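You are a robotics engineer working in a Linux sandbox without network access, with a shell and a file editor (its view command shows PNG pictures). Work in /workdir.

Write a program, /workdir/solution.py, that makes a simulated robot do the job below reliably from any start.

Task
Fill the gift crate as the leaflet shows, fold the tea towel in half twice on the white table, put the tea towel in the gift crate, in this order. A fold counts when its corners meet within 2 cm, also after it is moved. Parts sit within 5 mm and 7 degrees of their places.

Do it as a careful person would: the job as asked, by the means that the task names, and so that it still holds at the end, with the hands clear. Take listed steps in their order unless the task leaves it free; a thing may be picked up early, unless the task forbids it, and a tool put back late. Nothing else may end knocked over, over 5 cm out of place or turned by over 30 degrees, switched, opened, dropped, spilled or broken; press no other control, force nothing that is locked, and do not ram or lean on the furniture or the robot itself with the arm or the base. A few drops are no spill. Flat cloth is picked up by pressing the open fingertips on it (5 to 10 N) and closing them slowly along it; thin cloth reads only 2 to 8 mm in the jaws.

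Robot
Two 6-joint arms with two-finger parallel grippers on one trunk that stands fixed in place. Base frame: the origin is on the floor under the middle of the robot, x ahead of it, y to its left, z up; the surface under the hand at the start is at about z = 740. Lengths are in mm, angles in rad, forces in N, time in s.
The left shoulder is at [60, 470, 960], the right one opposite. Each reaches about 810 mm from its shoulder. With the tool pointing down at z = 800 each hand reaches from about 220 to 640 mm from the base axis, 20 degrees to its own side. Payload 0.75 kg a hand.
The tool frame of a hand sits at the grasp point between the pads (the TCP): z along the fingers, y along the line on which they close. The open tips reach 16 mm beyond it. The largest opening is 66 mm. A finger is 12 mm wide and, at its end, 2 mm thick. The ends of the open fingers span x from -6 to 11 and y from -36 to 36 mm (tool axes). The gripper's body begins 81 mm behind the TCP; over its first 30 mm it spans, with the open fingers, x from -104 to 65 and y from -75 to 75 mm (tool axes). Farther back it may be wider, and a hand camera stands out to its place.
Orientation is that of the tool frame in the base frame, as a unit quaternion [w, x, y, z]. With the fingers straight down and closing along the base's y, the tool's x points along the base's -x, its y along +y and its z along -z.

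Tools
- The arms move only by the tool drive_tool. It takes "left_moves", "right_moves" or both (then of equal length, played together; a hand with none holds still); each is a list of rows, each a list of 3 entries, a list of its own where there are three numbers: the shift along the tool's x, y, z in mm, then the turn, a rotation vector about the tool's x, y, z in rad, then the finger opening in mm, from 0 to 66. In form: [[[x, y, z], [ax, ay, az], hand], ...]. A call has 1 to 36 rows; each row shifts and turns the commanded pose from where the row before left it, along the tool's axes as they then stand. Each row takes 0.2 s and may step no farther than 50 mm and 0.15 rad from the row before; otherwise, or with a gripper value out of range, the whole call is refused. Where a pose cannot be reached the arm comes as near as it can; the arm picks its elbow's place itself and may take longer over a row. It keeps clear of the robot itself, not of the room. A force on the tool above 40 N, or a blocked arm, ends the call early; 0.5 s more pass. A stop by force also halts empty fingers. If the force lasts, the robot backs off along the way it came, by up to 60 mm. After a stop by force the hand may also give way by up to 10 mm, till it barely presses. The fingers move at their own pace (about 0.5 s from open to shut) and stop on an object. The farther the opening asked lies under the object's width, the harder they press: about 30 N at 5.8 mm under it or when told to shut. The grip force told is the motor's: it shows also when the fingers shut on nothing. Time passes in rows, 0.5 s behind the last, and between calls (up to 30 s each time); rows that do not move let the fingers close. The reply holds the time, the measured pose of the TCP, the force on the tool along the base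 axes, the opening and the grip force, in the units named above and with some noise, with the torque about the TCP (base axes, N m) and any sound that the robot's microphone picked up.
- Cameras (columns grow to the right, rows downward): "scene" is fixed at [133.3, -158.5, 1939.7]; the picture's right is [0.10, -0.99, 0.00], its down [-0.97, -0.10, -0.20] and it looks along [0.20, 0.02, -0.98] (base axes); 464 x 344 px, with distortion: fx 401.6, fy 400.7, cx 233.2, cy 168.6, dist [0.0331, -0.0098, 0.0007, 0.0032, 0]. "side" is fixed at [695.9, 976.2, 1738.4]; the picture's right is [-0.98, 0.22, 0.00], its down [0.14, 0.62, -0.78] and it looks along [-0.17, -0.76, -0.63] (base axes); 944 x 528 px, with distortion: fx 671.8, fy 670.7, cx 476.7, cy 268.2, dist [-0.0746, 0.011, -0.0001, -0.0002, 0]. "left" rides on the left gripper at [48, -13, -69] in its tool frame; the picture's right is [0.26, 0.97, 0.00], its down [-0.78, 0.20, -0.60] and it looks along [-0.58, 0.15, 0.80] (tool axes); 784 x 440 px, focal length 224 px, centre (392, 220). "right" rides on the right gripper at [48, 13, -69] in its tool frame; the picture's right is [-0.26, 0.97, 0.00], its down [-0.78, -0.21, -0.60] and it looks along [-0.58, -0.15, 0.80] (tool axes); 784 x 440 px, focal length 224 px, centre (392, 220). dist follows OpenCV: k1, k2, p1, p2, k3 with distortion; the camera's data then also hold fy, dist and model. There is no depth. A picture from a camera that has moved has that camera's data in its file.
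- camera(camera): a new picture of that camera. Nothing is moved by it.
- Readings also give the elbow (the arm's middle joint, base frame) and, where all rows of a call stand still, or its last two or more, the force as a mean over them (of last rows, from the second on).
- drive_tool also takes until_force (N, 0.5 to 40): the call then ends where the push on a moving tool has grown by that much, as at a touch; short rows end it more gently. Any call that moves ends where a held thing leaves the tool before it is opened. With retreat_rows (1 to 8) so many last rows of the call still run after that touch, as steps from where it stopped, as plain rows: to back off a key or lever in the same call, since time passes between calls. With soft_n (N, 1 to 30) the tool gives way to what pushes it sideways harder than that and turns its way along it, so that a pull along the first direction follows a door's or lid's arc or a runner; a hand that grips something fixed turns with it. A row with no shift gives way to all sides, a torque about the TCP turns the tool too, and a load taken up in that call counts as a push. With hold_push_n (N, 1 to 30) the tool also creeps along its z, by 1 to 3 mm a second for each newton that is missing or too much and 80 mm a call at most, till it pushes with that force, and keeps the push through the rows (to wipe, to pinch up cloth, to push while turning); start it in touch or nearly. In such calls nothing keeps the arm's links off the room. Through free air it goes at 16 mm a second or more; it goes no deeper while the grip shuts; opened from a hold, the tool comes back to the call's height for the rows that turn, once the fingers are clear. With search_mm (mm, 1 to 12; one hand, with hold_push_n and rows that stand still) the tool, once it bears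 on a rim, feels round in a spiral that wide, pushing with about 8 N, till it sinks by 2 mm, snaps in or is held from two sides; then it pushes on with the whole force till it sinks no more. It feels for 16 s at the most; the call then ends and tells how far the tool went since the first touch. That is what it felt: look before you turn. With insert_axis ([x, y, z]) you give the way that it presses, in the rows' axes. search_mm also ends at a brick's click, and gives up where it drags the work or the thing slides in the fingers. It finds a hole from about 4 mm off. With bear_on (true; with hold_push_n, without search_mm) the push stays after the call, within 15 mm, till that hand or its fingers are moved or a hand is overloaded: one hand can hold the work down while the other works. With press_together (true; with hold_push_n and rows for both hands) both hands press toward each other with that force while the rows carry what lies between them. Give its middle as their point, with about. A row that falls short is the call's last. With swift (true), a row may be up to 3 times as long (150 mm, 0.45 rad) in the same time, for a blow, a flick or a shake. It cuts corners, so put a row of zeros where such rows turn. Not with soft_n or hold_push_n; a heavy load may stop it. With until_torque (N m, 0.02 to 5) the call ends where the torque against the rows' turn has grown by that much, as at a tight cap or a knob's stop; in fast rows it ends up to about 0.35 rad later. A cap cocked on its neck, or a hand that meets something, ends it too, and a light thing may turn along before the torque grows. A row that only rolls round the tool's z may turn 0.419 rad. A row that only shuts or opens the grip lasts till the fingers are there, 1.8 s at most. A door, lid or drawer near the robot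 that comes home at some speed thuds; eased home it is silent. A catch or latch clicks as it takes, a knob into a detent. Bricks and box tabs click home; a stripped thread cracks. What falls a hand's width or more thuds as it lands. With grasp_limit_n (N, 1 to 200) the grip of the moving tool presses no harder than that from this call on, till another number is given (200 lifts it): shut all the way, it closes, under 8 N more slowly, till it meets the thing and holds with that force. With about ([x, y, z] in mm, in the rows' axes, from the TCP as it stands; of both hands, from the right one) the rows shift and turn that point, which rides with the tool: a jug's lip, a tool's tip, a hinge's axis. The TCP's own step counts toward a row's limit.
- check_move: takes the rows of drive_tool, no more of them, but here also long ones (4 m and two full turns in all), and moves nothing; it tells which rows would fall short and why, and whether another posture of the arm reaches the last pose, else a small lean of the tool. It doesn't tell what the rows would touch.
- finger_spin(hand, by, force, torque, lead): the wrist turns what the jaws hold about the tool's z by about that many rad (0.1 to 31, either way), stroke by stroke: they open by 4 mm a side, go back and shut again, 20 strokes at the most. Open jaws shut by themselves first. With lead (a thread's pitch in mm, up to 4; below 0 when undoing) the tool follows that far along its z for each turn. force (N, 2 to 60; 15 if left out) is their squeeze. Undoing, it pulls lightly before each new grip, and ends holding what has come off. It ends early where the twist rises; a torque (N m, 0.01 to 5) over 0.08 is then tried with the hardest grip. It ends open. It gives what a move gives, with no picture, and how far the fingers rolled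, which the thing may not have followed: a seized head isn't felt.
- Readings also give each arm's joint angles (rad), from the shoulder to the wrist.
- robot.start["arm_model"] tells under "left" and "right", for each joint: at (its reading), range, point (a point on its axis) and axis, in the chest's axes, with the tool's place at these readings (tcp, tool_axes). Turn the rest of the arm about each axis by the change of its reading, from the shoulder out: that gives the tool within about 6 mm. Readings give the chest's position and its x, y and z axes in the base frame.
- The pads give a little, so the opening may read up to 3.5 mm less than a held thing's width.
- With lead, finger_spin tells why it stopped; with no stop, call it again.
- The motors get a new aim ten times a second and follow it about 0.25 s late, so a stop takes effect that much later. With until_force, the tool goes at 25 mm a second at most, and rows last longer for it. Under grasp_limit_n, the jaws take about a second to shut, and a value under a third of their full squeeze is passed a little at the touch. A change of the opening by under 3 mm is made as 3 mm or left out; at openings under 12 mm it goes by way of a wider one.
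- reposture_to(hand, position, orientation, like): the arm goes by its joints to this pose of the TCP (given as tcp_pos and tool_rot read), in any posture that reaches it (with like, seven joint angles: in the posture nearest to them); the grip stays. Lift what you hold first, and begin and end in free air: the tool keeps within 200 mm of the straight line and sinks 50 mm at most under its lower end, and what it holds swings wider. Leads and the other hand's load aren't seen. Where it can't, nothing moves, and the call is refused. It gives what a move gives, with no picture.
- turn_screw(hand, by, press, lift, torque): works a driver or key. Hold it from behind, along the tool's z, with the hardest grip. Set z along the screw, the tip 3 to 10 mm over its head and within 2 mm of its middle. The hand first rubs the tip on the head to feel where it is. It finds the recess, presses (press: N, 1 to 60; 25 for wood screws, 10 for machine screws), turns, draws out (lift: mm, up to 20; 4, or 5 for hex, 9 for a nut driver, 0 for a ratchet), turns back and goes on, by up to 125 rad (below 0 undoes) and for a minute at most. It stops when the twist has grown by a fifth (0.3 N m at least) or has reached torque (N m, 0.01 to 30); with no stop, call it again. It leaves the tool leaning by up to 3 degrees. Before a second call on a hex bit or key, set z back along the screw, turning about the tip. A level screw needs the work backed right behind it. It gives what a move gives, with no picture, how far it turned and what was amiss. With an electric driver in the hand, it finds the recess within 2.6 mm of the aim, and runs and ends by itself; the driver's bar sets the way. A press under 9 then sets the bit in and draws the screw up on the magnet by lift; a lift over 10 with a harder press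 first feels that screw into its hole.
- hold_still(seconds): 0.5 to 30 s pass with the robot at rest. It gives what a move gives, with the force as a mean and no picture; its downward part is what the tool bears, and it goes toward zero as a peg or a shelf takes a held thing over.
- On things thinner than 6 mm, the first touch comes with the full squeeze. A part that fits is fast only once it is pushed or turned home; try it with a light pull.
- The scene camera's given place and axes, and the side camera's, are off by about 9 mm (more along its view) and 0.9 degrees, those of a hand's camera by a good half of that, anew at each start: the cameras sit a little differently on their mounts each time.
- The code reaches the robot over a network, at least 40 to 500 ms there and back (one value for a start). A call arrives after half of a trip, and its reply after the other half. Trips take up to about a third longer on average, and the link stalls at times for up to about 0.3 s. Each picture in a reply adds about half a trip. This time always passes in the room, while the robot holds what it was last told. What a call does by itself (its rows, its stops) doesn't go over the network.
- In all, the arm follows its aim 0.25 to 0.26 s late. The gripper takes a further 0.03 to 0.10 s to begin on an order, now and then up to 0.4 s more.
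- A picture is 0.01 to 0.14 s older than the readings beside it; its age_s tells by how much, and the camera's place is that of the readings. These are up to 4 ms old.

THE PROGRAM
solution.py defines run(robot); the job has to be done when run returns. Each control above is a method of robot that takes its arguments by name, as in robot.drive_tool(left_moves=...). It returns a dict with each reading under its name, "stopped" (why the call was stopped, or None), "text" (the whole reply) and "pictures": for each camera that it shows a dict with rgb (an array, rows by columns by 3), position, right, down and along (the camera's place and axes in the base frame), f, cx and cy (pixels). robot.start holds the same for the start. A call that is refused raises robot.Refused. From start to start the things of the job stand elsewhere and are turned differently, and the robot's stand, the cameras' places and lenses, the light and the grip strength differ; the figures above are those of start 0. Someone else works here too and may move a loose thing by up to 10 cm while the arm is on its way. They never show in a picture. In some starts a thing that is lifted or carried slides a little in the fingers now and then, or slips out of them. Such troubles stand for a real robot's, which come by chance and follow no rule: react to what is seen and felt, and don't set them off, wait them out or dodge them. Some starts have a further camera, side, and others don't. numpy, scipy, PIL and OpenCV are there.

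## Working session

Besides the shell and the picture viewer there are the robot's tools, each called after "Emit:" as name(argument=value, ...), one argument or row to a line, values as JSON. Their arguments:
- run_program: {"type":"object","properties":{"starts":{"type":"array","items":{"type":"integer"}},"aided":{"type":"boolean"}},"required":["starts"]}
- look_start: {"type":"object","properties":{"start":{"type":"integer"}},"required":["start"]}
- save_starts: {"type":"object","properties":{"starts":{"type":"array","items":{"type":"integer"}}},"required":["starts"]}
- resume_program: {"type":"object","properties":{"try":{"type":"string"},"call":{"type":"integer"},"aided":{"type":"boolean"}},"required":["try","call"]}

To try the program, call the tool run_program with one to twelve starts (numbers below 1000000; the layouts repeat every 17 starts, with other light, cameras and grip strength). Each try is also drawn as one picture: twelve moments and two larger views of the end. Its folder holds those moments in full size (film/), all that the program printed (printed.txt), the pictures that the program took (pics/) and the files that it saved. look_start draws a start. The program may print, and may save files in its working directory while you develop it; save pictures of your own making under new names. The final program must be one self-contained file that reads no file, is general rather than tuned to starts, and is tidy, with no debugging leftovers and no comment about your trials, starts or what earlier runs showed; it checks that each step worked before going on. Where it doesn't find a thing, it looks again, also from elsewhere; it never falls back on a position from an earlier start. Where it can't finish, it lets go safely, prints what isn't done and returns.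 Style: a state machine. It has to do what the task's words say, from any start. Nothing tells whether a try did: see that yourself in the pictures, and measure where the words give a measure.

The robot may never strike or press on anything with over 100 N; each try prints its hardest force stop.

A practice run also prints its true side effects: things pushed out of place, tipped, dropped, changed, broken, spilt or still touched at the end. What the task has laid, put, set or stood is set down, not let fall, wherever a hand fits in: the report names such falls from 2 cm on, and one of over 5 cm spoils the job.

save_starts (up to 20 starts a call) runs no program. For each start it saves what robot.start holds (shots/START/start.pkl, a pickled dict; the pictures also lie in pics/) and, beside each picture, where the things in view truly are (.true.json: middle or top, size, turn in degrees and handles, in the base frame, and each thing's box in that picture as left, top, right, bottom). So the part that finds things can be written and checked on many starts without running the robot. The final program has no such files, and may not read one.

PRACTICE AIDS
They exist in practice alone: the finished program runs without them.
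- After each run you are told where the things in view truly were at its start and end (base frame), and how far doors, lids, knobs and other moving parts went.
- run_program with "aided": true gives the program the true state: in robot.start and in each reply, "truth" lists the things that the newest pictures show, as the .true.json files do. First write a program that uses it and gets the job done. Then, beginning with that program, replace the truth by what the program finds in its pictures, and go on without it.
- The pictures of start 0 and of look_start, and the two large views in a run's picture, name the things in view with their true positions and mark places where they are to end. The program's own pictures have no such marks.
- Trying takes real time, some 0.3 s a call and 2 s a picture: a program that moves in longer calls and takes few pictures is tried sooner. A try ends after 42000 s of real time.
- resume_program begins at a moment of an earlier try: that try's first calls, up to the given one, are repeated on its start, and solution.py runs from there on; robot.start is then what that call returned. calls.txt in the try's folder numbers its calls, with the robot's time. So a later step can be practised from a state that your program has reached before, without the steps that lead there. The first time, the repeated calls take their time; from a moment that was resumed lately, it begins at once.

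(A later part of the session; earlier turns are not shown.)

```bash
cd /workdir; W=200 ./dd.sh 061_start386 | awk '/\[139 /{exit} /hand over/{p=1} p' | cut -c1-170; W=200 ./dd.sh 061_start389 | awk '/\[314 /{exit} /place spoon/{p=1} p' | cut -c1-150; sed -n '/def check_load/,/^    def [a-z_]*(self.*[^d]):$/p' src/g_bench.py | head -70
```

```text
386 [57 78s] hand over /45/w6 4.44 1.57 0.0
386 [59 82s] load left divider 4.9 27 0.83 [ 0. 0.9 -0.8 -0.9 0.6 -0.2] err [ 0.4 -3.1 2.7 -0. 0.9 2. ] [-1.5 0.9 2.7]
386 [61 85s] sight divider 83 0.8 [ 3.8 6.3 -2.2 1.8 -2.9 0.4] err [ 4.3 3.2 -0.5 0.3 3.3 1. ]
386 [63 88s] sight divider 87 0.75 [-2.6 -1. 0.8 -0.4 0.6 -0.5] err [ 1.7 2.2 0.2 -0.2 2.7 1. ]
386 [66 90s] sight divider 99 0.69 [-0.5 0.6 0.1 -0.1 0.5 -0.1] err [ 1.2 2.8 0.3 -0.3 2.2 1. ]
386 [69 94s] closed 4.9 [ 0. 1.2 0.6 0.5 -0.2 0.1]
386 [71 96s] == PLACE
386 [71 96s] place divider 3.54
386 [74 102s] crate left 115 0.73 [-1.8 0.9 0.4 -0.2 -0.5 0.1]
386 [75 102s] crate right 52 0.78 [-0.4 1.5 -0.3 -0. -0.1 -0.2]
386 [75 102s] load left divider 4.9 57 0.81 [-3.3 0.2 -0.5 0.3 0.4 0.8] err [-1.5 4.1 2. -1. 0.6 0. ] [5.1 0.5 2. ]
386 [75 102s] load right divider 4.9 48 0.64 [-0.4 3.5 0.2 -0.7 0.2 0.9] err [-5.2 4.7 2.1 -1.1 1.6 0. ] [5.5 4.2 2.1]
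386 [79 105s] crate left 132 0.75 [ 0.2 0.4 1.4 -0. 0.5 0.1]
386 [80 105s] crate right 52 0.78 [-0.3 1.3 -0.3 -0. -0.1 -0.2]
386 [80 105s] load left divider 4.9 56 0.84 [-1.3 0.2 2.8 2.3 1. 1.3] err [-0.3 7. 1. -2.8 2.1 1. ] [ 8. -0.4 1. ]
386 [80 105s] load right divider 4.9 49 0.71 [ 1.5 0.4 0.3 -0.8 -1.4 -2.4] err [-0.7 6.4 -0.1 -0.6 3. 1. ] [ 7.4 -0. -0.1]
386 [86 119s] crate left 103 0.77 [ 0.4 3.8 1.1 -0.1 0.3 -0.2]
386 [87 119s] crate right 50 0.75 [ 0.4 2.3 0.4 -0.2 0.2 -0.5]
386 [87 119s] load left divider 4.9 51 0.75 [-0.2 -0.5 -0.7 1.2 5.6 -1.3] err [ 0.6 6.4 -1. -0.1 5.5 6. ] [ 9.8 -0.9 -1. ]
386 [87 119s] load right divider 4.9 47 0.31 [-0.7 2.2 -1.1 -2.3 -1.6 -0.6] err [-1.9 6.6 0.5 2. 3.9 6. ] [9.8 1.6 0.5]
386 [87 119s] thread 1 [-0.2 -4.7 21.1 -0.3 5.5 0.4] [ 3. 1.3 0.2 0. -0.3 -0. ] [ 0.7 -1.7 2.9] [-8.5 -3.4 22. 0. 6. ]
386 [89 121s] crate left 131 0.75 [ 0.6 2.8 0.7 -0. 0.3 -0.2]
386 [90 121s] crate right 29 0.83 [-0. 2.8 -0.2 0. -0. -0.6]
386 [90 121s] load left divider 4.9 57 0.74 [ 0.8 -0.3 0.3 0.8 0.9 -0.5] err [ 0.3 6.2 -1.2 -0.2 6.6 6. ] [ 6.5 -0.4 -1.2]
386 [90 121s] load right divider 4.9 51 0.64 [-0.3 0.4 -0.2 -0.1 -0. 0.1] err [-0.1 6.3 -0.8 -0.2 6.6 6. ] [ 6.5 -0. -0.8]
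386 [93 124s] crate left 124 0.77 [-0.6 -1.5 0.6 -0. 0.2 0.4]
386 [94 124s] crate right 32 0.81 [-0.8 0.9 -0.2 0.1 0. -0.4]
386 [94 124s] load left divider 4.9 57 0.82 [-1.9 0. 0.2 2.2 1.1 0.8] err [ 0.1 7.6 1.1 -2.1 0.9 1. ] [ 8.2 -0. 1.1]
386 [94 124s] load right divider 4.9 48 0.55 [-0.5 3. -0.5 -1.7 -0.8 -0. ] err [-3.2 7.8 1.9 -0.7 1.2 1. ] [8.2 3.3 1.9]
386 [101 139s] crate left 102 0.77 [-0.5 -0.4 0.6 -0. 0.2 0.1]
386 [102 139s] crate right 43 0.83 [ 0.4 -0.1 0. -0. 0.2 -0.2]
386 [102 139s] load left divider 4.9 48 0.75 [-0.6 -0.3 3.5 0.8 6.3 -1.5] err [ 0.2 10.9 -1.4 -0.1 6.7 7. ] [11.6 0.2 -1.4]
386 [102 139s] load right divider 4.9 57 0.6 [ 0.8 0.1 0.6 -0.6 0.2 1.1] err [-0.1 10.9 -2.4 -0.1 6.6 7. ] [11.6 0.4 -2.4]
386 [102 139s] thread -1 [-2.1 -6.8 18.7 -1.2 6.5 0.8] [ 2.7 -0.7 0.6 -0. -0.4 -0.3] [ 0.1 -0.1 2.8] [-11.3 -6.6 21. 0. 7. ]
386 [104 141s] crate left 123 0.75 [-0.1 -0.4 0.5 0. 0.2 0.1]
386 [105 141s] crate right 29 0.82 [-0.6 1.1 -0.9 0.3 -0. -0.4]
386 [105 141s] load left divider 4.9 56 0.71 [-2.6 -0.4 1.8 1.1 0.7 -0.6] err [ 1.7 13.3 -1.7 -0.9 7.1 7. ] [14.1 -1. -1.7]
386 [105 141s] load right divider 4.9 57 0.71 [ 0.9 -0.1 0.4 -1.1 -0.4 0.6] err [ 1.5 13.2 -2.6 -0.2 6.6 7. ] [14. -0.8 -2.6]
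386 [109 145s] crate left 129 0.75 [-0.4 -0.3 0.4 0.1 0.1 0.1]
386 [110 145s] crate right 33 0.8 [-1. 1.6 -0.8 0.2 0.1 -0.4]
386 [110 145s] load left divider 4.9 56 0.82 [-1.1 -0.4 0.4 1. 0.3 -0.7] err [ 1.4 15.2 -0.1 -1.2 1.6 1. ] [16. -0.7 -0.1]
386 [110 145s] load right divider 4.9 56 0.62 [ 0.7 0. 0.5 -1. -0.3 0.7] err [ 1.1 15.3 -1. -0.7 0.6 1. ] [16.1 -0.4 -1. ]
386 [117 160s] crate left 116 0.74 [-0.2 0. 0.1 0. 0.1 0.1]
386 [118 160s] crate right 42 0.78 [ 1. -0.5 0. -0.1 0.2 0.1]
386 [118 160s] load left divider 4.9 48 0.77 [-2.9 -0.5 3.4 1.1 5.7 -1.3] err [ 1.8 18.7 -1.3 -0.5 6.1 6. ] [18.5 -0.8 -1.3]
386 [118 160s] load right divider 4.9 53 0.79 [ 0.7 -0.1 0.5 -0.8 0.2 1.2] err [ 1.6 18.7 -2.2 -0.2 6. 6. ] [18.5 -0.5 -2.2]
386 [118 160s] thread -1 [-1.1 -5.9 20.9 -0.6 6. -0.4] [ 5.2 -1.2 0.9 -0.1 -0.3 -0.3] [ 0.5 -0.6 0.5] [-17.4 -5.1 23. -1. 6. ]
386 [120 162s] crate left 130 0.76 [ 0.1 -0.1 0. 0. 0.1 0.1]
386 [121 162s] crate right 33 0.79 [-1. 1.4 -0.7 0.2 0. -0.3]
386 [121 162s] load left divider 4.9 56 0.63 [-2.3 -0.3 1.9 0.8 0.1 -0.6] err [ 1.7 21.2 -1.7 -0.4 6.4 6. ] [20.9 -0.5 -1.7]
386 [121 162s] load right divider 4.9 60 0.68 [ 0.5 -0.2 0.3 -0.8 -0.1 0.9] err [ 1.7 21.2 -2.3 -0.1 6.1 6. ] [20.9 -0.4 -2.3]
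386 [125 166s] crate left 130 0.74 [ 0.2 -0.2 0.2 0.1 0.2 0.1]
386 [126 166s] crate right 35 0.79 [-1.4 1.4 -0.2 0.1 -0.3 -0.3]
386 [126 166s] load left divider 4.9 56 0.67 [-1.7 -0.2 0.7 0.2 -0.3 -0.4] err [ 2.1 23.3 1.4 -0.9 0.7 0. ] [23. -0.8 1.4]
386 [126 166s] load right divider 4.9 60 0.65 [ 0.6 -0.4 0.4 -0.3 0.3 1.1] err [ 2.4 23.4 0.6 -1. 0.5 0. ] [23.1 -1.1 0.6]
386 [130 179s] STOP stopped in row 4 (right hand): the force on the tool passed its limit at 41 N (the readings are from after the stop); the commanded pose is now the me
386 [130 179s] TROUBLE PLACE stopped in row 4 (right hand): the force on the tool passed its limit at 41 N (the readings are from after the stop); the commanded pose is n
386 [133 179s] == RESCUE_PART
386 [138 189s] follow [-0.3 -1.1 -4. -0.2 0.1 -0.2]
389 [254 350s] place spoon 0.44
389 [257 355s] crate left 71 0.74 [-0.9 -1. -0. 0.2 -0. 0.4]
389 [258 355s] crate right 71 0.86 [ 0. 0.2 -0.2 -0.1 -0.2 0. ]
389 [258 355s] load right spoon 3.0 37 0.86 [-1.6 0.6 0.8 0.9 1.4 -0.4] err [-2. -1.3 2.4 0.1 1.6 1. ] [-0.3 0.4 2.4]
389 [258 355s] load left spoon 3.0 25 0.88 [ 0.2 0.3 2.5 -0. 0.1 -0.1] err [-1.2 -0.9 0.1 0.2 1.7 1. ] [0.6 0.7 0.1]
389 [261 358s] crate left 65 0.72 [-1. -0.2 0. 0.1 -0.1 0.3]
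389 [262 358s] crate right 65 0.88 [ 0.2 0.7 -1. -0.2 -0.2 0. ]
389 [262 358s] load right spoon 3.0 36 0.67 [ 1.2 0.2 0.8 0.2 1.7 -0.1] err [-3.8 -1.5 -0.6 0.9 1.6 0. ] [-2. 0.4 -0.6]
389 [262 358s] load left spoon 3.0 25 0.66 [-0.2 0.5 3.7 -0.2 -0. 0.1] err [-2.1 -0.6 -3.7 0.9 1.7 0. ] [-0.1 1.1 -3.7]
389 [266 364s] plant 0 0 [ 0.2 2. -4.5 0.6 -0.7 0.1] [-2.4 -1.4 8. ] [ 0.5 0.5 27.1 0. 3. ]
389 [268 366s] crate left 68 0.78 [-1.2 -2.5 0.4 0.5 -0.2 0.4]
389 [269 366s] crate right 68 0.87 [ 0.2 0.8 -0.4 -0.2 -0.2 -0. ]
389 [269 366s] load right spoon 3.1 37 0.79 [-1.8 -0.1 -1.1 0.1 4.6 -0.1] err [-4.6 -2. -1.6 0.3 4.2 2. ] [-2.7 0.2 -1.6]
389 [269 366s] load left spoon 3.1 25 0.38 [-2.1 -0.4 -0. 0.1 -0.6 -0.1] err [-2.3 -2.2 -0.6 0.3 3.6 2. ] [-0.4 -0.4 -0.6]
389 [273 370s] crate left 64 0.76 [-0.6 0.1 -0. 0. -0.1 0.2]
389 [274 370s] crate right 68 0.87 [ 0.3 0.3 -0.4 -0.1 -0.1 0. ]
389 [274 370s] load right spoon 3.1 36 0.68 [ 1.1 0.1 -0.3 0.5 2.7 -0.3] err [-5.2 -1.8 -1.5 0.2 2.4 6. ] [-3.2 0.5 -1.5]
389 [274 370s] load left spoon 3.1 26 0.42 [-0.3 0.3 2.1 -0.1 0.5 0.2] err [-4.3 -1.2 -3.1 0.1 2.9 6. ] [-2.1 0.9 -3.1]
389 [276 374s] plant 0 0 [ 0.9 2.3 -6.7 0.6 -0.4 0.1] [0.8 1.2 3.2] [ 3.8 1.9 24.1 0. 9. ]
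389 [277 374s] crate left 60 0.75 [-0.7 -1.4 0.1 0.3 -0.1 0.2]
389 [278 374s] crate right 58 0.86 [ 0.5 0.4 -0.5 -0.1 -0.2 -0. ]
389 [278 374s] load right spoon 3.1 39 0.62 [-0.6 -0.5 -1.3 -1.2 0.6 0.9] err [-4.6 -1.1 -2. 0.3 2.4 9. ] [-2.4 1.1 -2. ]
389 [278 374s] load left spoon 3.1 26 0.42 [-1.3 -0.6 -1.5 0.2 0.7 -0.2] err [-4.9 -2. -0.1 0.4 2.3 9. ] [-2.8 0.3 -0.1]
389 [278 374s] foot [-0.56 4.08 24.07]
389 [279 377s] sink 0 0 [ 0.6 0.6 21.8 0.3 0.2 -0.4] [ 0. -2.9 1.4]
389 [280 378s] sink 0 0 [-0.7 2.9 21.4 -0. -0.4 0.6] [-0.4 -0.4 9.2]
389 [281 379s] sink 0 0 [-0.7 2.9 21.4 -0. -0.5 0.6] [-1.7 -0.7 9. ]
389 [284 383s] sink 1 0 [-1.6 1.1 21.2 -0.4 -0.4 0.6] [-3.2 -1. 8.6]
389 [285 384s] sink 1 0 [-1.5 1.3 21.2 -0.4 -0.5 0.6] [-1.7 -0.9 8.5]
389 [288 389s] sink 1 180 [ 0.8 1.6 20.9 0.1 -0.5 0.5] [-1.3 -2.4 8.3]
389 [289 390s] sink 1 180 [-0.2 5.7 20.5 0.3 -1.2 1.4] [-5.3 -4.9 20.1]
389 [292 395s] sink 1 65 [ 1.5 4.4 20.4 0.1 -1.4 1.2] [-4.6 -3.8 19.2]
389 [293 396s] sink 1 65 [ 1.6 5.7 20.2 0.3 -1.6 1.6] [-2.8 -0.9 18.4]
389 [296 400s] sink 1 -115 [-0.8 6.1 19.6 0.3 -1.2 1.4] [-3.8 -4.3 17.7]
389 [297 401s] sink 1 -115 [-1.1 6.6 19.5 0.5 -1.3 1.4] [-3.2 -3.1 18. ]
389 [300 406s] sink 1 -65 [ 1.3 4.9 19.9 0.7 -1.4 1. ] [-4. -1.8 17.4]
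389 [301 407s] sink 1 -65 [ 1.5 5. 19.9 0.8 -1.5 1.1] [-1.9 -1.3 13.6]
389 [304 412s] sink 1 115 [-4.4 7.8 18.4 0.5 -1.1 2. ] [-3.6 -4.1 19.3]
389 [305 413s] sink 1 115 [-4.4 9.1 18. 0.7 -1.3 2. ] [-5. -4.2 20.5]
389 [308 418s] sink 1.8 0 [ 1.4 0. 5.2 -0. -0.2 0.2] [-0.5 0.9 3. ]
389 [309 419s] sink 1.8 0 [ 1.9 -0.1 -0. -0. -0.5 0.2] [1.1 0.4 3.5]
389 [311 422s] == CHECK_PART
389 [312 422s] crate left 61 0.69 [0.4 0.5 0.5 0.1 0.1 0.1]
389 [313 422s] crate right 74 0.82 [ 1.1 0.5 0.2 0. -0. -0. ]
    def check_load(self, part, *views):
        """Make sure that the hand still holds the part, and measure how."""
        arm = part.arm
        if not part.grip.fits(arm.width):
            raise Trouble("it is not in the fingers")
        grip = part.grip.tool @ PADS
        slip = gap(PADS, part.in_hand @ grip) * (1, 0, 1, 0, 1, 0)  # it can move only in the plane of the pads
        belief = Belief(arm.pose @ nudged(PADS, slip) @ inv(grip), (2, 0.6, 2), (0.015, 0.05, 0.015), arm.pose @ PADS)
        for view in views or [self.look(arm)]:
            fit = part.model.refit(self.masked(view, part), belief, self.crate if views else None)
            dbg('  load', view.arm.side, part.name, arm.width, fit.count, fit.merit, g6(fit.x), 'err', err(part, fit.pose), rel_err(self, part, fit.pose))  # DEV
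            if fit.merit > 0.35 + 0.35 * ramp(norm(fit.x[3:]), 0.06, 0.14):
                belief = fit
        part.in_hand = inv(arm.pose) @ belief.pose
```

```bash
cd /workdir; cat src/g_bench.py
```

```text
# --------------------------------------------------------------------------
# The bench: what stands where, and moving and looking among it
# --------------------------------------------------------------------------

WORK_AREA, CELL = ((190, -680), (810, 520)), 3.0
FLOOR = floor_plan(*WORK_AREA, CELL, TABLE)


def near(T, reach):
    return T[:2, 3] - reach, T[:2, 3] + reach


def at_floor(grid, points):
    """The values under points of a grid that is laid out like FLOOR."""
    return sample(grid, (np.asarray(points) - FLOOR[0, 0])[:, 1::-1] / CELL)


def standing(T, z=TABLE):
    return level(at_height(T[:3, 3], z), heading(T[:3, 0]))


def table_edges(view):
    """Where the white table ends toward the robot, and on the left."""
    light = np.nan_to_num(view.read(view.shades.min(-1), FLOOR), nan=-3)
    x, y = FLOOR[:, 0, 0], FLOOR[0, :, 1]
    along_x = np.percentile(light[:, abs(y) < 330], 70, axis=1)
    along_y = np.percentile(light[abs(x - 460) < 150], 70, axis=0)
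    rise, fall = (ndimage.gaussian_filter1d(np.exp(profile), 2, order=1) for profile in (along_x, along_y))
    return x[(rise * (x < 340)).argmax()], y[(fall * (y > 250)).argmin()]


class Bench(Rig):
    def __init__(self, robot):
        super().__init__(robot)
        self.parts = leaflet_parts()
        self.marks = {}  # model: landmark, for the things that stand still
        self.fixtures = {}  # model: pose, for the holder, the leaflet and the block
        self.heap = []  # the room that the crumpled towel takes up, as an obstacle
        self.edges = None  # the table's near x and its left y

    @property
    def crate(self):
        return self.marks[CRATE].pose

    def other(self, arm):
        return self.left if arm is self.right else self.right

    def nearest(self, point):
        return self.left if point[1] > 0 else self.right

    def resting(self, model, T):
        """The pose near T in which a thing stands or lies on the table or the crate's floor; T if it leans on something."""
        middle = model.middle
        ground = TABLE + Crate.FLOOR * (abs(apply(inv(self.crate) @ T, middle)[:2]).max() < Crate.INNER)
        flat = level(at_height(apply(T, middle), ground), heading(T[:3, 2]) + math.pi / 2) @ model.lying
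        for still in (standing(T, ground), flat):
            if still[:3, 2] @ T[:3, 2] > 0.98 and norm(apply(still, middle) - apply(T, middle)) < 7:
                return still
        return T

    def forget(self, part):
        """The part, with its stand, no longer serves as a landmark."""
        self.marks = {model: mark for model, mark in self.marks.items() if part.model not in model.members}

    def load(self, arm):
        return next((part for part in self.parts if part.arm is arm), None)

    def things(self, without=None):
        """The rigid things on the table, each with its pose."""
        found = list(self.fixtures.items())
        parts = [part for part in self.parts if part is not without]
        found += [(part.model, part.pose) for part in parts if part.pose is not None and not part.packed]
        if CRATE in self.marks:
            found += [(CRATE, self.crate)] + [(part.model, self.crate @ part.home) for part in parts if part.packed]
        return found

    def obstacles(self, without=None):
        return [(ROOM, pose(-5 * UP))] + self.things(without)

    def surroundings(self, arm):
        """All that an arm has to pass: the obstacles, the towel, and the other arm with its load."""
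        other = self.other(arm)
        found, load = self.obstacles() + [(hand(round(other.width)), other.pose)], self.load(other)
        found += [(Solid(other.parts()[-2]), pose())] + self.heap
        return found + ([] if load is None else [(load.model, other.pose @ load.in_hand)])

    def free_space(self, things):
        """For each point of FLOOR, how far it is from these things and from the table's edges."""
        free = ((FLOOR[..., 0] > self.edges[0]) & (FLOOR[..., 1] < self.edges[1])).astype(np.uint8)
        for solid, T in things:
            cells = (apply(T, solid.points) - FLOOR[0, 0])[:, 1::-1] / CELL
            cv2.fillConvexPoly(free, cv2.convexHull(cells.round().astype(np.int32)), 0)
        return ndimage.distance_transform_edt(free) * CELL

    def way(self, arm, T, opening=None):
        return route(arm, T, arm.opening if opening is None else opening, self.load(arm), self.surroundings(arm))

    def go(self, arm, T, opening=None):
        self.move(self.way(arm, T, opening))

    def aside(self, arm):
        """The way to a place where the arm covers nothing; with a load it stays over the table."""
        place = (280, 690 * arm.outward, 990) if self.load(arm) is None else (360, 435 * arm.outward - 135, 920)
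        return self.way(arm, pose(place, downward(0.3 * arm.outward)))

    def park(self):
        self.move(*map(self.aside, self.arms))

    def make_way(self, arm, T, reach):
        if norm(arm.pose[:3, 3] - T[:3, 3]) < reach:
            self.move(self.aside(arm))

    def squeeze(self, arm, opening):
        self.move(Path(arm).open(opening).wait(1))

    def withdraw(self, arm, d, step=12.0):
        """Go straight by d, as far as that is in reach."""
        self.move(Path(arm).line(reachable(arm, arm.goal, d), step))

    def peek(self, arm, point, distance, yaw=0.0, lean=0.25):
        self.go(arm, gaze(arm, point, distance, yaw, lean), OPEN)
        return self.look(arm)

    def mark(self, model, view, fit):
        self.marks[model] = self.survey.landmark(fit.pose)
        self.sighted(view, self.marks[model], fit)

    def recognise(self, view, model, shift=4.0, turn=0.015):
        """Look for a standing thing where it was, and learn from it. Tells whether it shows there."""
        pivot = None if view.arm is None else pose(view.arm.pose[:3, 3])
        fit = model.fit(view, self.marks[model].pose, shift, turn, pivot)
        seen = fit.merit > 0.5 and fit.used.mean() > (0.15 if model is CRATE else 0.5)
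        dbg('  rec', view.arm and view.arm.side, model.colour, len(model.parts), fit.count, fit.merit, g6(fit.x)) if fit.count else 0  # DEV
        if seen:
            self.sighted(view, self.marks[model], fit)
        return seen

    def observe(self, view, first=None):
        """Learn from all the standing things in a view, beginning with one that may be far off."""
        if view.arm is not None and view.arm.width > 50:
            self.seat_camera(view)
        if first is None or self.recognise(view, first, 7.0, 0.035):
            for model in [model for model in self.marks if model is not first]:
                self.recognise(view, model)

    def views(self, last=None):
        """Views to look for a thing in, each with its area: where it was last, then from above, then from all around."""
        if last is not None:
            yield self.peek(self.nearest(last[:3, 3]), at_height(last[:3, 3], TABLE), 330), near(last, 150)
        self.park()
        yield self.look(), WORK_AREA
        spots = [vec(x, y, TABLE) for x in (620, 380) for y in (330, 110, -110, -330, -550)]
        for spot in spots if last is None else sorted(spots, key=lambda spot: norm(spot - last[:3, 3])):
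            seeker = self.nearest(spot)
            self.move(self.aside(self.other(seeker)))
            yield self.peek(seeker, spot, 380), near(pose(spot), 230)

    def search(self, find):
        """The first view that shows a thing, and the fit in it."""
        for view, area in self.views():
            fit = find(view, *area)
            dbg('  search', view.arm and view.arm.side, fit and fit.merit, fit and fit.pose[:3, 3])  # DEV
            if fit is not None:
                return view, fit
        raise Trouble("it is nowhere to be seen")

    def acquire(self, arm, model, find, distance):
        """First sight of a landmark by a hand whose camera may still be off by some degrees."""
        place = self.marks[model].pose
        for yaw, lean in ((0, 0.1), (0.5, 0.3), (-0.5, 0.3)):
            view = self.peek(arm, place[:3, 3], distance, yaw, lean)
            rough = find(view, *near(place, 90))
            guesses = [place]
            if rough is not None:
                turn = wrap(heading(rough.pose[:3, 0]) - heading(place[:3, 0]), math.pi / 2)
                guesses.append(level(rough.pose[:3, 3], heading(place[:3, 0]) + turn))
            fit = max((model.fit(view, guess, shift, 0.05, pose(pivot[:3, 3])) for guess in guesses
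                       for shift, pivot in ((18, arm.pose), (10, guess))), key=lambda fit: fit.merit)
            dbg('  acquire', arm.side, rough and rough.merit, fit.count, fit.merit, g6(fit.x))  # DEV
            if fit.merit > 0.45 and fit.used.mean() > 0.4:
                return view, fit
        raise Trouble("the hand's camera does not show it")

    def locate_crate(self):
        """Find the crate and which way it faces, and calibrate the right arm on it."""
        def weigh(view, fit):
            pivot = None if view.arm is None else pose(view.arm.pose[:3, 3])
            first = fit.pose @ QUARTERS[-round(heading((inv(mark.first) @ fit.pose)[:3, 0]) / (math.pi / 2))]
            fits = [CRATE.fit(view, first @ turn, 2, 0.008, pivot) for turn in QUARTERS]
            best = max(fits, key=lambda fit: fit.merit)
            dbg('  crate', fit.count, [round(f.merit, 2) for f in fits], g6(fit.x))  # DEV
            if best.merit > 0.5:
                self.sighted(view, mark, best)
            merits[:] += [fit.merit for fit in fits]
            mark.turn = QUARTERS[merits.argmax()]
        self.marks.pop(CRATE, None)
        view, fit = self.search(find_crate)
        mark, merits = self.survey.landmark(fit.pose), np.zeros(4)
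        self.marks[CRATE] = mark
        weigh(view, fit)
        weigh(*self.acquire(self.right, CRATE, find_crate, 330))
        for distance, yaw, lean in ((280, 0.7, 0.5), (250, 1.6, 0.1), (250, -0.6, -0.1), (220, -1.5, 0.5)):
            view = self.peek(self.right, self.crate[:3, 3], distance, yaw, lean)
            self.seat_camera(view)
            weigh(view, CRATE.fit(view, self.crate, 7, 0.035, pose(self.right.pose[:3, 3])))

    def follow_crate(self):
        """See from above whether the crate has been moved."""
        self.park()
        view, before = self.masked(self.look()), self.crate
        fit = find_crate(view, *near(before, 130))
        if fit is not None:
            turned = min((fit.pose @ turn for turn in QUARTERS), key=lambda T: norm(gap(before, T)[3:]))
            dbg('  follow', g6(gap(before, turned)))  # DEV
            if norm(gap(before, turned) * (1, 1, 0, 0, 0, 150)) > 8:
                self.mark(CRATE, view, CRATE.fit(view, standing(turned), (4, 4, 1), 0.012))

    def place_of(self, part):
        return self.crate @ part.home if part.packed else part.arm.pose @ part.in_hand

    def masked(self, view, without=None, models=()):
        """The view with the things of some models hidden, and the packed or held parts but one, unless behind a utensil."""
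        def distance(part):
            return norm((self.place_of(part)[:3, 3] - view.eye)[:2])
        view, depth = copy.copy(view), distance(without) + 5 if without and without.name in IN_HOLDER else math.inf
        placed = [apply(T, piece) for model, T in self.things() if model in models for piece in model.parts]
        for part in self.parts:
            if part is not without and (part.packed or part.arm is not None) and distance(part) < depth:
                placed += [apply(self.place_of(part), piece) for piece in part.model.parts]
        view.hidden = view.hidden | view.cover(placed, 1 if models else 3)
        return view

    def towel_pixels(self, view):
        """The largest patches of red checks in a view, as a mask."""
        jars = view.cover([apply(T, model.points) for model, T in self.things() if model in JARS.values()], 3)
        red = (view.shades @ vec(1, -1.8, 0.8) > 0.11) & (view.shades[..., 0] > -1.9) & (view.hidden | jars == 0)
        labels, count = ndimage.label(red, np.ones((3, 3)))
        sizes = np.r_[0, np.bincount(labels.ravel())[1:]]
        return (ndimage.binary_fill_holes((sizes > max(150, sizes.max() / 6))[labels]) > view.hidden).astype(np.uint8)

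    def on_towel(self, view, points):
        return sample(255 * self.towel_pixels(view), view.project(points)) > 127

    def towel_points(self, view, area=WORK_AREA, cell=CELL, z=TABLE + 2):
        """The points of a level grid that the towel covers."""
        plan = floor_plan(*area, cell, z)
        return plan[self.on_towel(view, plan)]

    def look_at_crate(self, arm):
        """A view of the crate, in which it lies exactly where it is thought to stand. Follows it if it has slid."""
        view = self.look(arm)
        bare = self.masked(view)
        fit = CRATE.fit(bare, self.crate, (4, 4, 2), 0.012, pose(arm.pose[:3, 3]))
        dbg('  crate', arm.side, fit.count, fit.merit, g6(fit.x))  # DEV
        if fit.count >= 15 and fit.score > 0.38:
            if arm is self.right and (norm(fit.x[:2]) > 2.5 or abs(fit.x[5]) > 0.012):
                self.mark(CRATE, bare, fit)
            else:
                self.sighted(bare, self.marks[CRATE], fit)
            view.T = bare.T if arm is self.right else self.crate @ inv(fit.pose) @ bare.T
        elif fit.count >= 15 and arm is self.right:
            raise Trouble("the crate is not where it was")
        return view

    def check_load(self, part, *views):
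        """Make sure that the hand still holds the part, and measure how."""
        arm = part.arm
        if not part.grip.fits(arm.width):
            raise Trouble("it is not in the fingers")
        grip = part.grip.tool @ PADS
        slip = gap(PADS, part.in_hand @ grip) * (1, 0, 1, 0, 1, 0)  # it can move only in the plane of the pads
        belief = Belief(arm.pose @ nudged(PADS, slip) @ inv(grip), (2, 0.6, 2), (0.015, 0.05, 0.015), arm.pose @ PADS)
        for view in views or [self.look(arm)]:
            fit = part.model.refit(self.masked(view, part), belief, self.crate if views else None)
            dbg('  load', view.arm.side, part.name, arm.width, fit.count, fit.merit, g6(fit.x), 'err', err(part, fit.pose), rel_err(self, part, fit.pose))  # DEV
            if fit.merit > 0.35 + 0.35 * ramp(norm(fit.x[3:]), 0.06, 0.14):
                belief = fit
        part.in_hand = inv(arm.pose) @ belief.pose
```

```bash
cd /workdir; python tmp/pick.py 061_start386 2 0.95 79-80 109-110 061_start389 273-274; sed -n 1,247p src/e_models.py | head -150
```

```text
# --------------------------------------------------------------------------
# The rigid things of the job: their shapes, and finding them in a picture
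# --------------------------------------------------------------------------

DRIFT = np.r_[0.7, 0.7, 0.7, vec(0.2, 0.2, 0.2) * DEG]  # how far two views of a still thing may disagree


class Belief:
    """A pose, with the spread of its error in the frame `pivot`."""

    def __init__(self, T, shift, turn, pivot=None):
        self.pose, self.pivot = T, pose(T[:3, 3]) if pivot is None else pivot
        self.root = np.diag(np.r_[np.ones(3) * shift, np.ones(3) * turn])


class Model(Solid):
    """A thing that is known by its outline. Its frame lies in the middle of its foot.

    `tones` tells for each part how it stands out from what is behind it (None: only when it lies).
    """

    def __init__(self, colour, parts, tones, members=None):
        super().__init__(*parts)
        self.colour, self.tones, self.members = colour, tones, members or [self]
        self.shown = [i for i, tone in enumerate(tones) if tone is not None]
        self.middle = self.high * UP / 2
        # On its side, with its top to the right, in a level frame under its middle.
        self.lying = pose(self.high[1] * UP, rot(math.pi / 2 * EX)) @ pose(-self.high[2] / 2 * UP)

    def alike(self, A, B):
        """Whether two poses put the thing in about the same place, with its top the same way."""
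        return norm(apply(A, self.middle) - apply(B, self.middle)) < 20 and A[:3, 2] @ B[:3, 2] > 0.9

    def outline(self, view, T):
        """Edges that should show with the thing at T, and their tones."""
        edges, tones, shown = [], [], self.shown if T[2, 2] > 0.7 else range(len(self.parts))
        length = max(3.5, 7 * norm(T[:3, 3] - view.eye) / view.focal[0])
        for i in shown:
            rim = np.concatenate([pieces(a, b, length) for a, b in self.silhouette(i, apply(inv(T), view.eye))])
            rest = view.cover([apply(T, self.parts[j]) for j in shown if j != i])
            edges.append(rim[sample(rest, view.project(apply(T, rim.mean(1)))) == 0])
            tones += [self.tones[i] if i in self.shown else ANY] * len(edges[-1])
        return np.concatenate(edges), np.reshape(tones, (-1, 3))

    def fit(self, view, guess, shift, turn, pivot=None):
        return self.refit(view, Belief(guess, shift, turn, pivot))

    def refit(self, view, belief, crate=None):
        """Fit the pose in all six ways. The result can serve as the belief for a further view.

        At the `crate`, its walls hide some edges, and what lies behind the others may be light or dark.
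        """
        edges, tones = self.outline(view, belief.pose)
        if crate is not None:
            seen = ~behind_boxes(apply(inv(crate), view.eye), apply(inv(crate) @ belief.pose, edges.mean(1)), CRATE.boxes)
            edges, tones = edges[seen], tones[seen] if self.colour in LID_TONES else ANY
        pivot, root = belief.pivot, belief.root
        inside = inv(pivot) @ belief.pose
        fit = EdgeFit(view, lambda u: apply(pivot @ twist(root @ u) @ inside, edges), tones, np.ones(6))
        fit.root = np.linalg.cholesky(root @ np.linalg.inv(np.eye(6) + fit.info / 6) @ root.T + np.diag(DRIFT ** 2))
        fit.x, fit.info = root @ fit.x, np.linalg.inv(root).T @ fit.info @ np.linalg.inv(root)
        fit.pose, fit.pivot, fit.size = pivot @ twist(fit.x) @ inside, pivot, (self.high - self.low).max()
        fit.model = self
        fit.merit = fit.score * min(1, 0.3 + self.filled(view, fit.pose)) if fit.share else 0.0
        return fit

    def filled(self, view, T):
        """How much of the thing's place in the picture has its colour."""
        if self.colour is None:
            return 1.0
        plain = [apply(T, part) for part, tone in zip(self.parts, self.tones) if tone is None and T[2, 2] < 0.7]
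        inside = view.cover([apply(T, self.parts[i]) for i in self.shown]) > view.hidden | view.cover(plain)
        return float(view.likeness(self.colour, inside).sum() / (inside.sum() + 3))


def sweep(view, image, probes, low, high, yaws, count, cell=4.0):
    """Level poses in an area at which the image is higher at each probe's first point than at its second."""
    border = math.ceil(np.hypot(probes[..., 0], probes[..., 1]).max() / cell) + 1
    layers = {z: view.read(image, floor_plan(vec(*low) - border * cell, vec(*high) + border * cell, cell, TABLE + z))
              for z in np.unique(probes[..., 2])}

    def around(point):
        i, j = np.round(point[:2] / cell).astype(int)
        return layers[point[2]][border + i:i - border, border + j:j - border]
    scores = np.array([sum(np.fmax(np.minimum(around(a) - around(b), 1), 0)
                           for a, b in np.dstack([apply(level((0, 0, 0), yaw), probes)[..., :2], probes[..., 2]]))
                       for yaw in yaws])
    peaks = np.argwhere((scores == ndimage.maximum_filter(scores, 9)) & (scores > 0.2 * len(probes)))
    found = []
    for k, i, j in peaks[np.argsort(-scores[tuple(peaks.T)])][:300]:
        T = level((low[0] + i * cell, low[1] + j * cell, TABLE), yaws[k])
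        if len(found) < count and all(norm(gap(T, other) * (1, 1, 1, 60, 60, 60)) > 20 for other in found):
            found.append(T)
    return found


def rectangle(lo, hi, z):
    """The four sides of a level rectangle, anticlockwise."""
    c = [(lo[0], lo[1], z), (hi[0], lo[1], z), (hi[0], hi[1], z), (lo[0], hi[1], z)]
    return list(zip(c, c[1:] + c[:1]))


class Crate(Model):
    """The crate's y axis points toward the bays of the jars."""

    OUTER, INNER, RIM, FLOOR, SLOT, SOCKET_TOP = 133.0, 125.0, 40.0, 6.0, 68.0, 34.0
    SOCKETS = {"spoon": (-108, 86.5), "dipper": (-108, 115.5)}
    BAYS = {"red": (-67.75, 98.6), "purple": (-13.25, 98.6), "yellow": (41.25, 98.6), "green": (96.2, 98.6)}

    def __init__(self):
        o, i = self.OUTER, self.INNER
        self.edges, self.edge_tones = np.zeros((0, 2, 3)), np.zeros((0, 3))
        self.lines(rectangle((-o, -o), (o, o), self.RIM), 22, ANY)
        self.lines(rectangle((-o, -o), (o, o), 1), 44, ANY)
        self.lines(rectangle((-i, -i), (i, i), self.RIM), 21, DARKER)
        self.walls = len(self.edges)
        self.boxes = [((-o, -o, 0), (o, -i, self.RIM)), ((-o, i, 0), (o, o, self.RIM)),
                      ((-o, -o, 0), (-i, o, self.RIM)), ((i, -o, 0), (o, o, self.RIM))]
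        for x in -95 + 54.5 * np.arange(4):
            self.boxes.append(((x - 1.6, 75, 0), (x + 1.6, i, 28)))
            self.lines(rectangle(*self.boxes[-1], 28)[1::2], 17, LIGHTER)
        for x, y in itertools.product((-i, i - 7), (self.SLOT - 8.5, self.SLOT + 3.5)):
            self.boxes.append(((x, y, 0), (x + 7, y + 5, 38)))
            self.lines(rectangle(*self.boxes[-1], 38), 10, LIGHTER)
        for place in self.SOCKETS.values():
            self.lines(arc(at_height(place, self.SOCKET_TOP), 9, 10), 9, LIGHTER)
            self.lines(arc(at_height(place, self.SOCKET_TOP - 1), 4.1, 6), 9, DARKER)
        super().__init__("wood", [box(*corners) for corners in self.boxes], [ANY] * 4)

    def lines(self, lines, length, tone):
        edges = np.concatenate([pieces(a, b, length) for a, b in lines])
        self.edges = np.concatenate([self.edges, edges])
        self.edge_tones = np.vstack([self.edge_tones, np.tile(tone, (len(edges), 1))])

    def outline(self, view, T):
        seen = ~behind_boxes(apply(inv(T), view.eye), self.edges.mean(1), self.boxes)
        return self.edges[seen], self.edge_tones[seen]


BROWNER = 0.6 * DARKER + 0.6 * WARMER
LID_TONES = {"red": vec(0.9, -0.9, -0.2), "purple": vec(-0.2, -0.9, 0.9),
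             "yellow": vec(0.3, 0.7, -1.0), "green": vec(-1.2, 1.2, -0.2)}
SHAFT = cylinder(3.5, 0, 75, 12)

CRATE = Crate()
JARS = {colour: Model(colour, [cylinder(21.5, 44, 57, 32), cylinder(22.5, 0, 44)], [tone, None])
        for colour, tone in LID_TONES.items()}
DIVIDER = Model("wood", [box((-124, -3, 0), (124, 3, 42))], [BROWNER])
```

View /workdir/tmp/a.png

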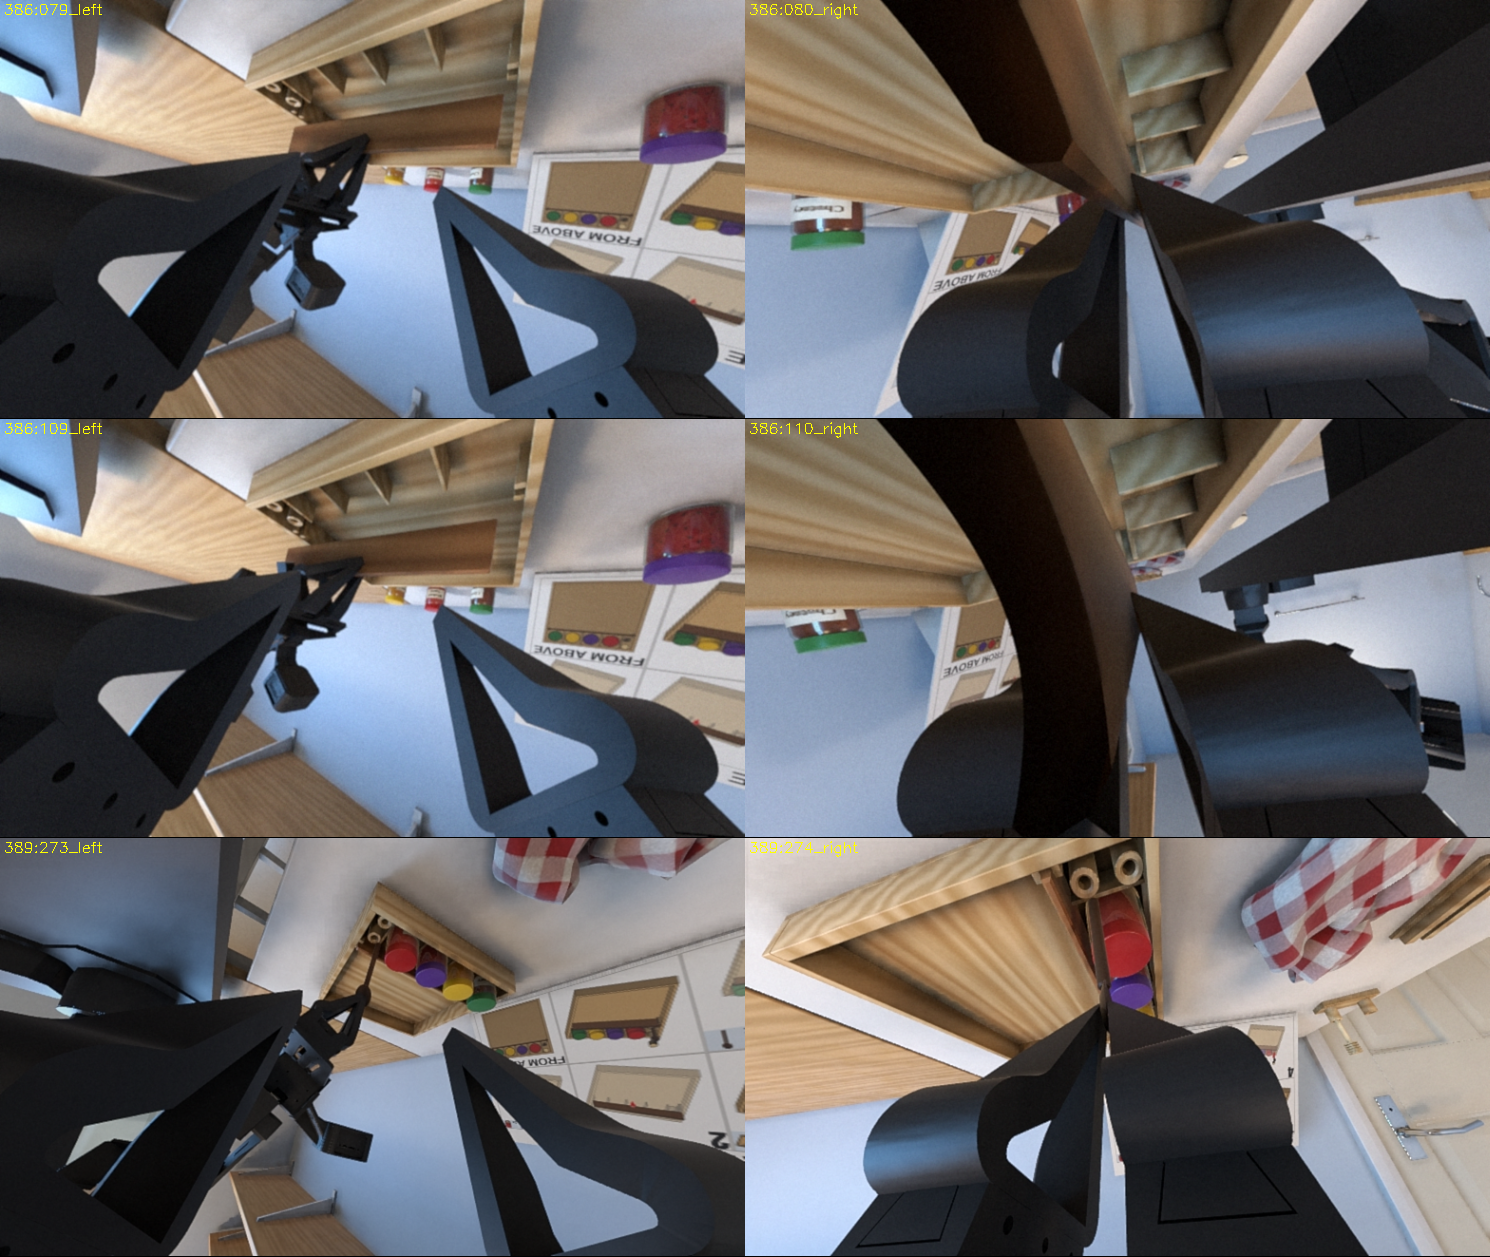

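```bash
cd /workdir; sed -n '/^class Belief/,$p' src/b_view.py; sed -n '/^class Belief/,/^class /p' src/a_geom.py; cat tmp/lv.py
```

```text
exec(open('exp/v2.py').read())
ims=[]
for a in sys.argv[1:]:
    run,n,name=a.split(':');run=glob.glob('runs/'+run.replace('_','_start'))[0].split('/')[1];V=calviews(run,final=False,only=[int(n)]);v=V[int(n)]
    t=v.truth['gift crate'];C=tpose(t);p=apply(C,at_height(Crate.SOCKETS[name],60));u=v.project(p).round().astype(int)
    im=bright(v.rgb);im[(cv2.morphologyEx(v.hidden,cv2.MORPH_GRADIENT,np.ones((2,2)))>0)]=(0,255,0)
    im=cv2.getRectSubPix(im,(130,130),tuple(map(float,u)));im=cv2.resize(im[::-1,::-1],None,fx=2.4,fy=2.4,interpolation=cv2.INTER_CUBIC)
    cv2.putText(im,'%s %d'%(a,norm(p-v.eye)),(3,13),0,.45,(255,255,0),1);ims.append(im)
save('tmp/a.png',grid(ims,4))
```

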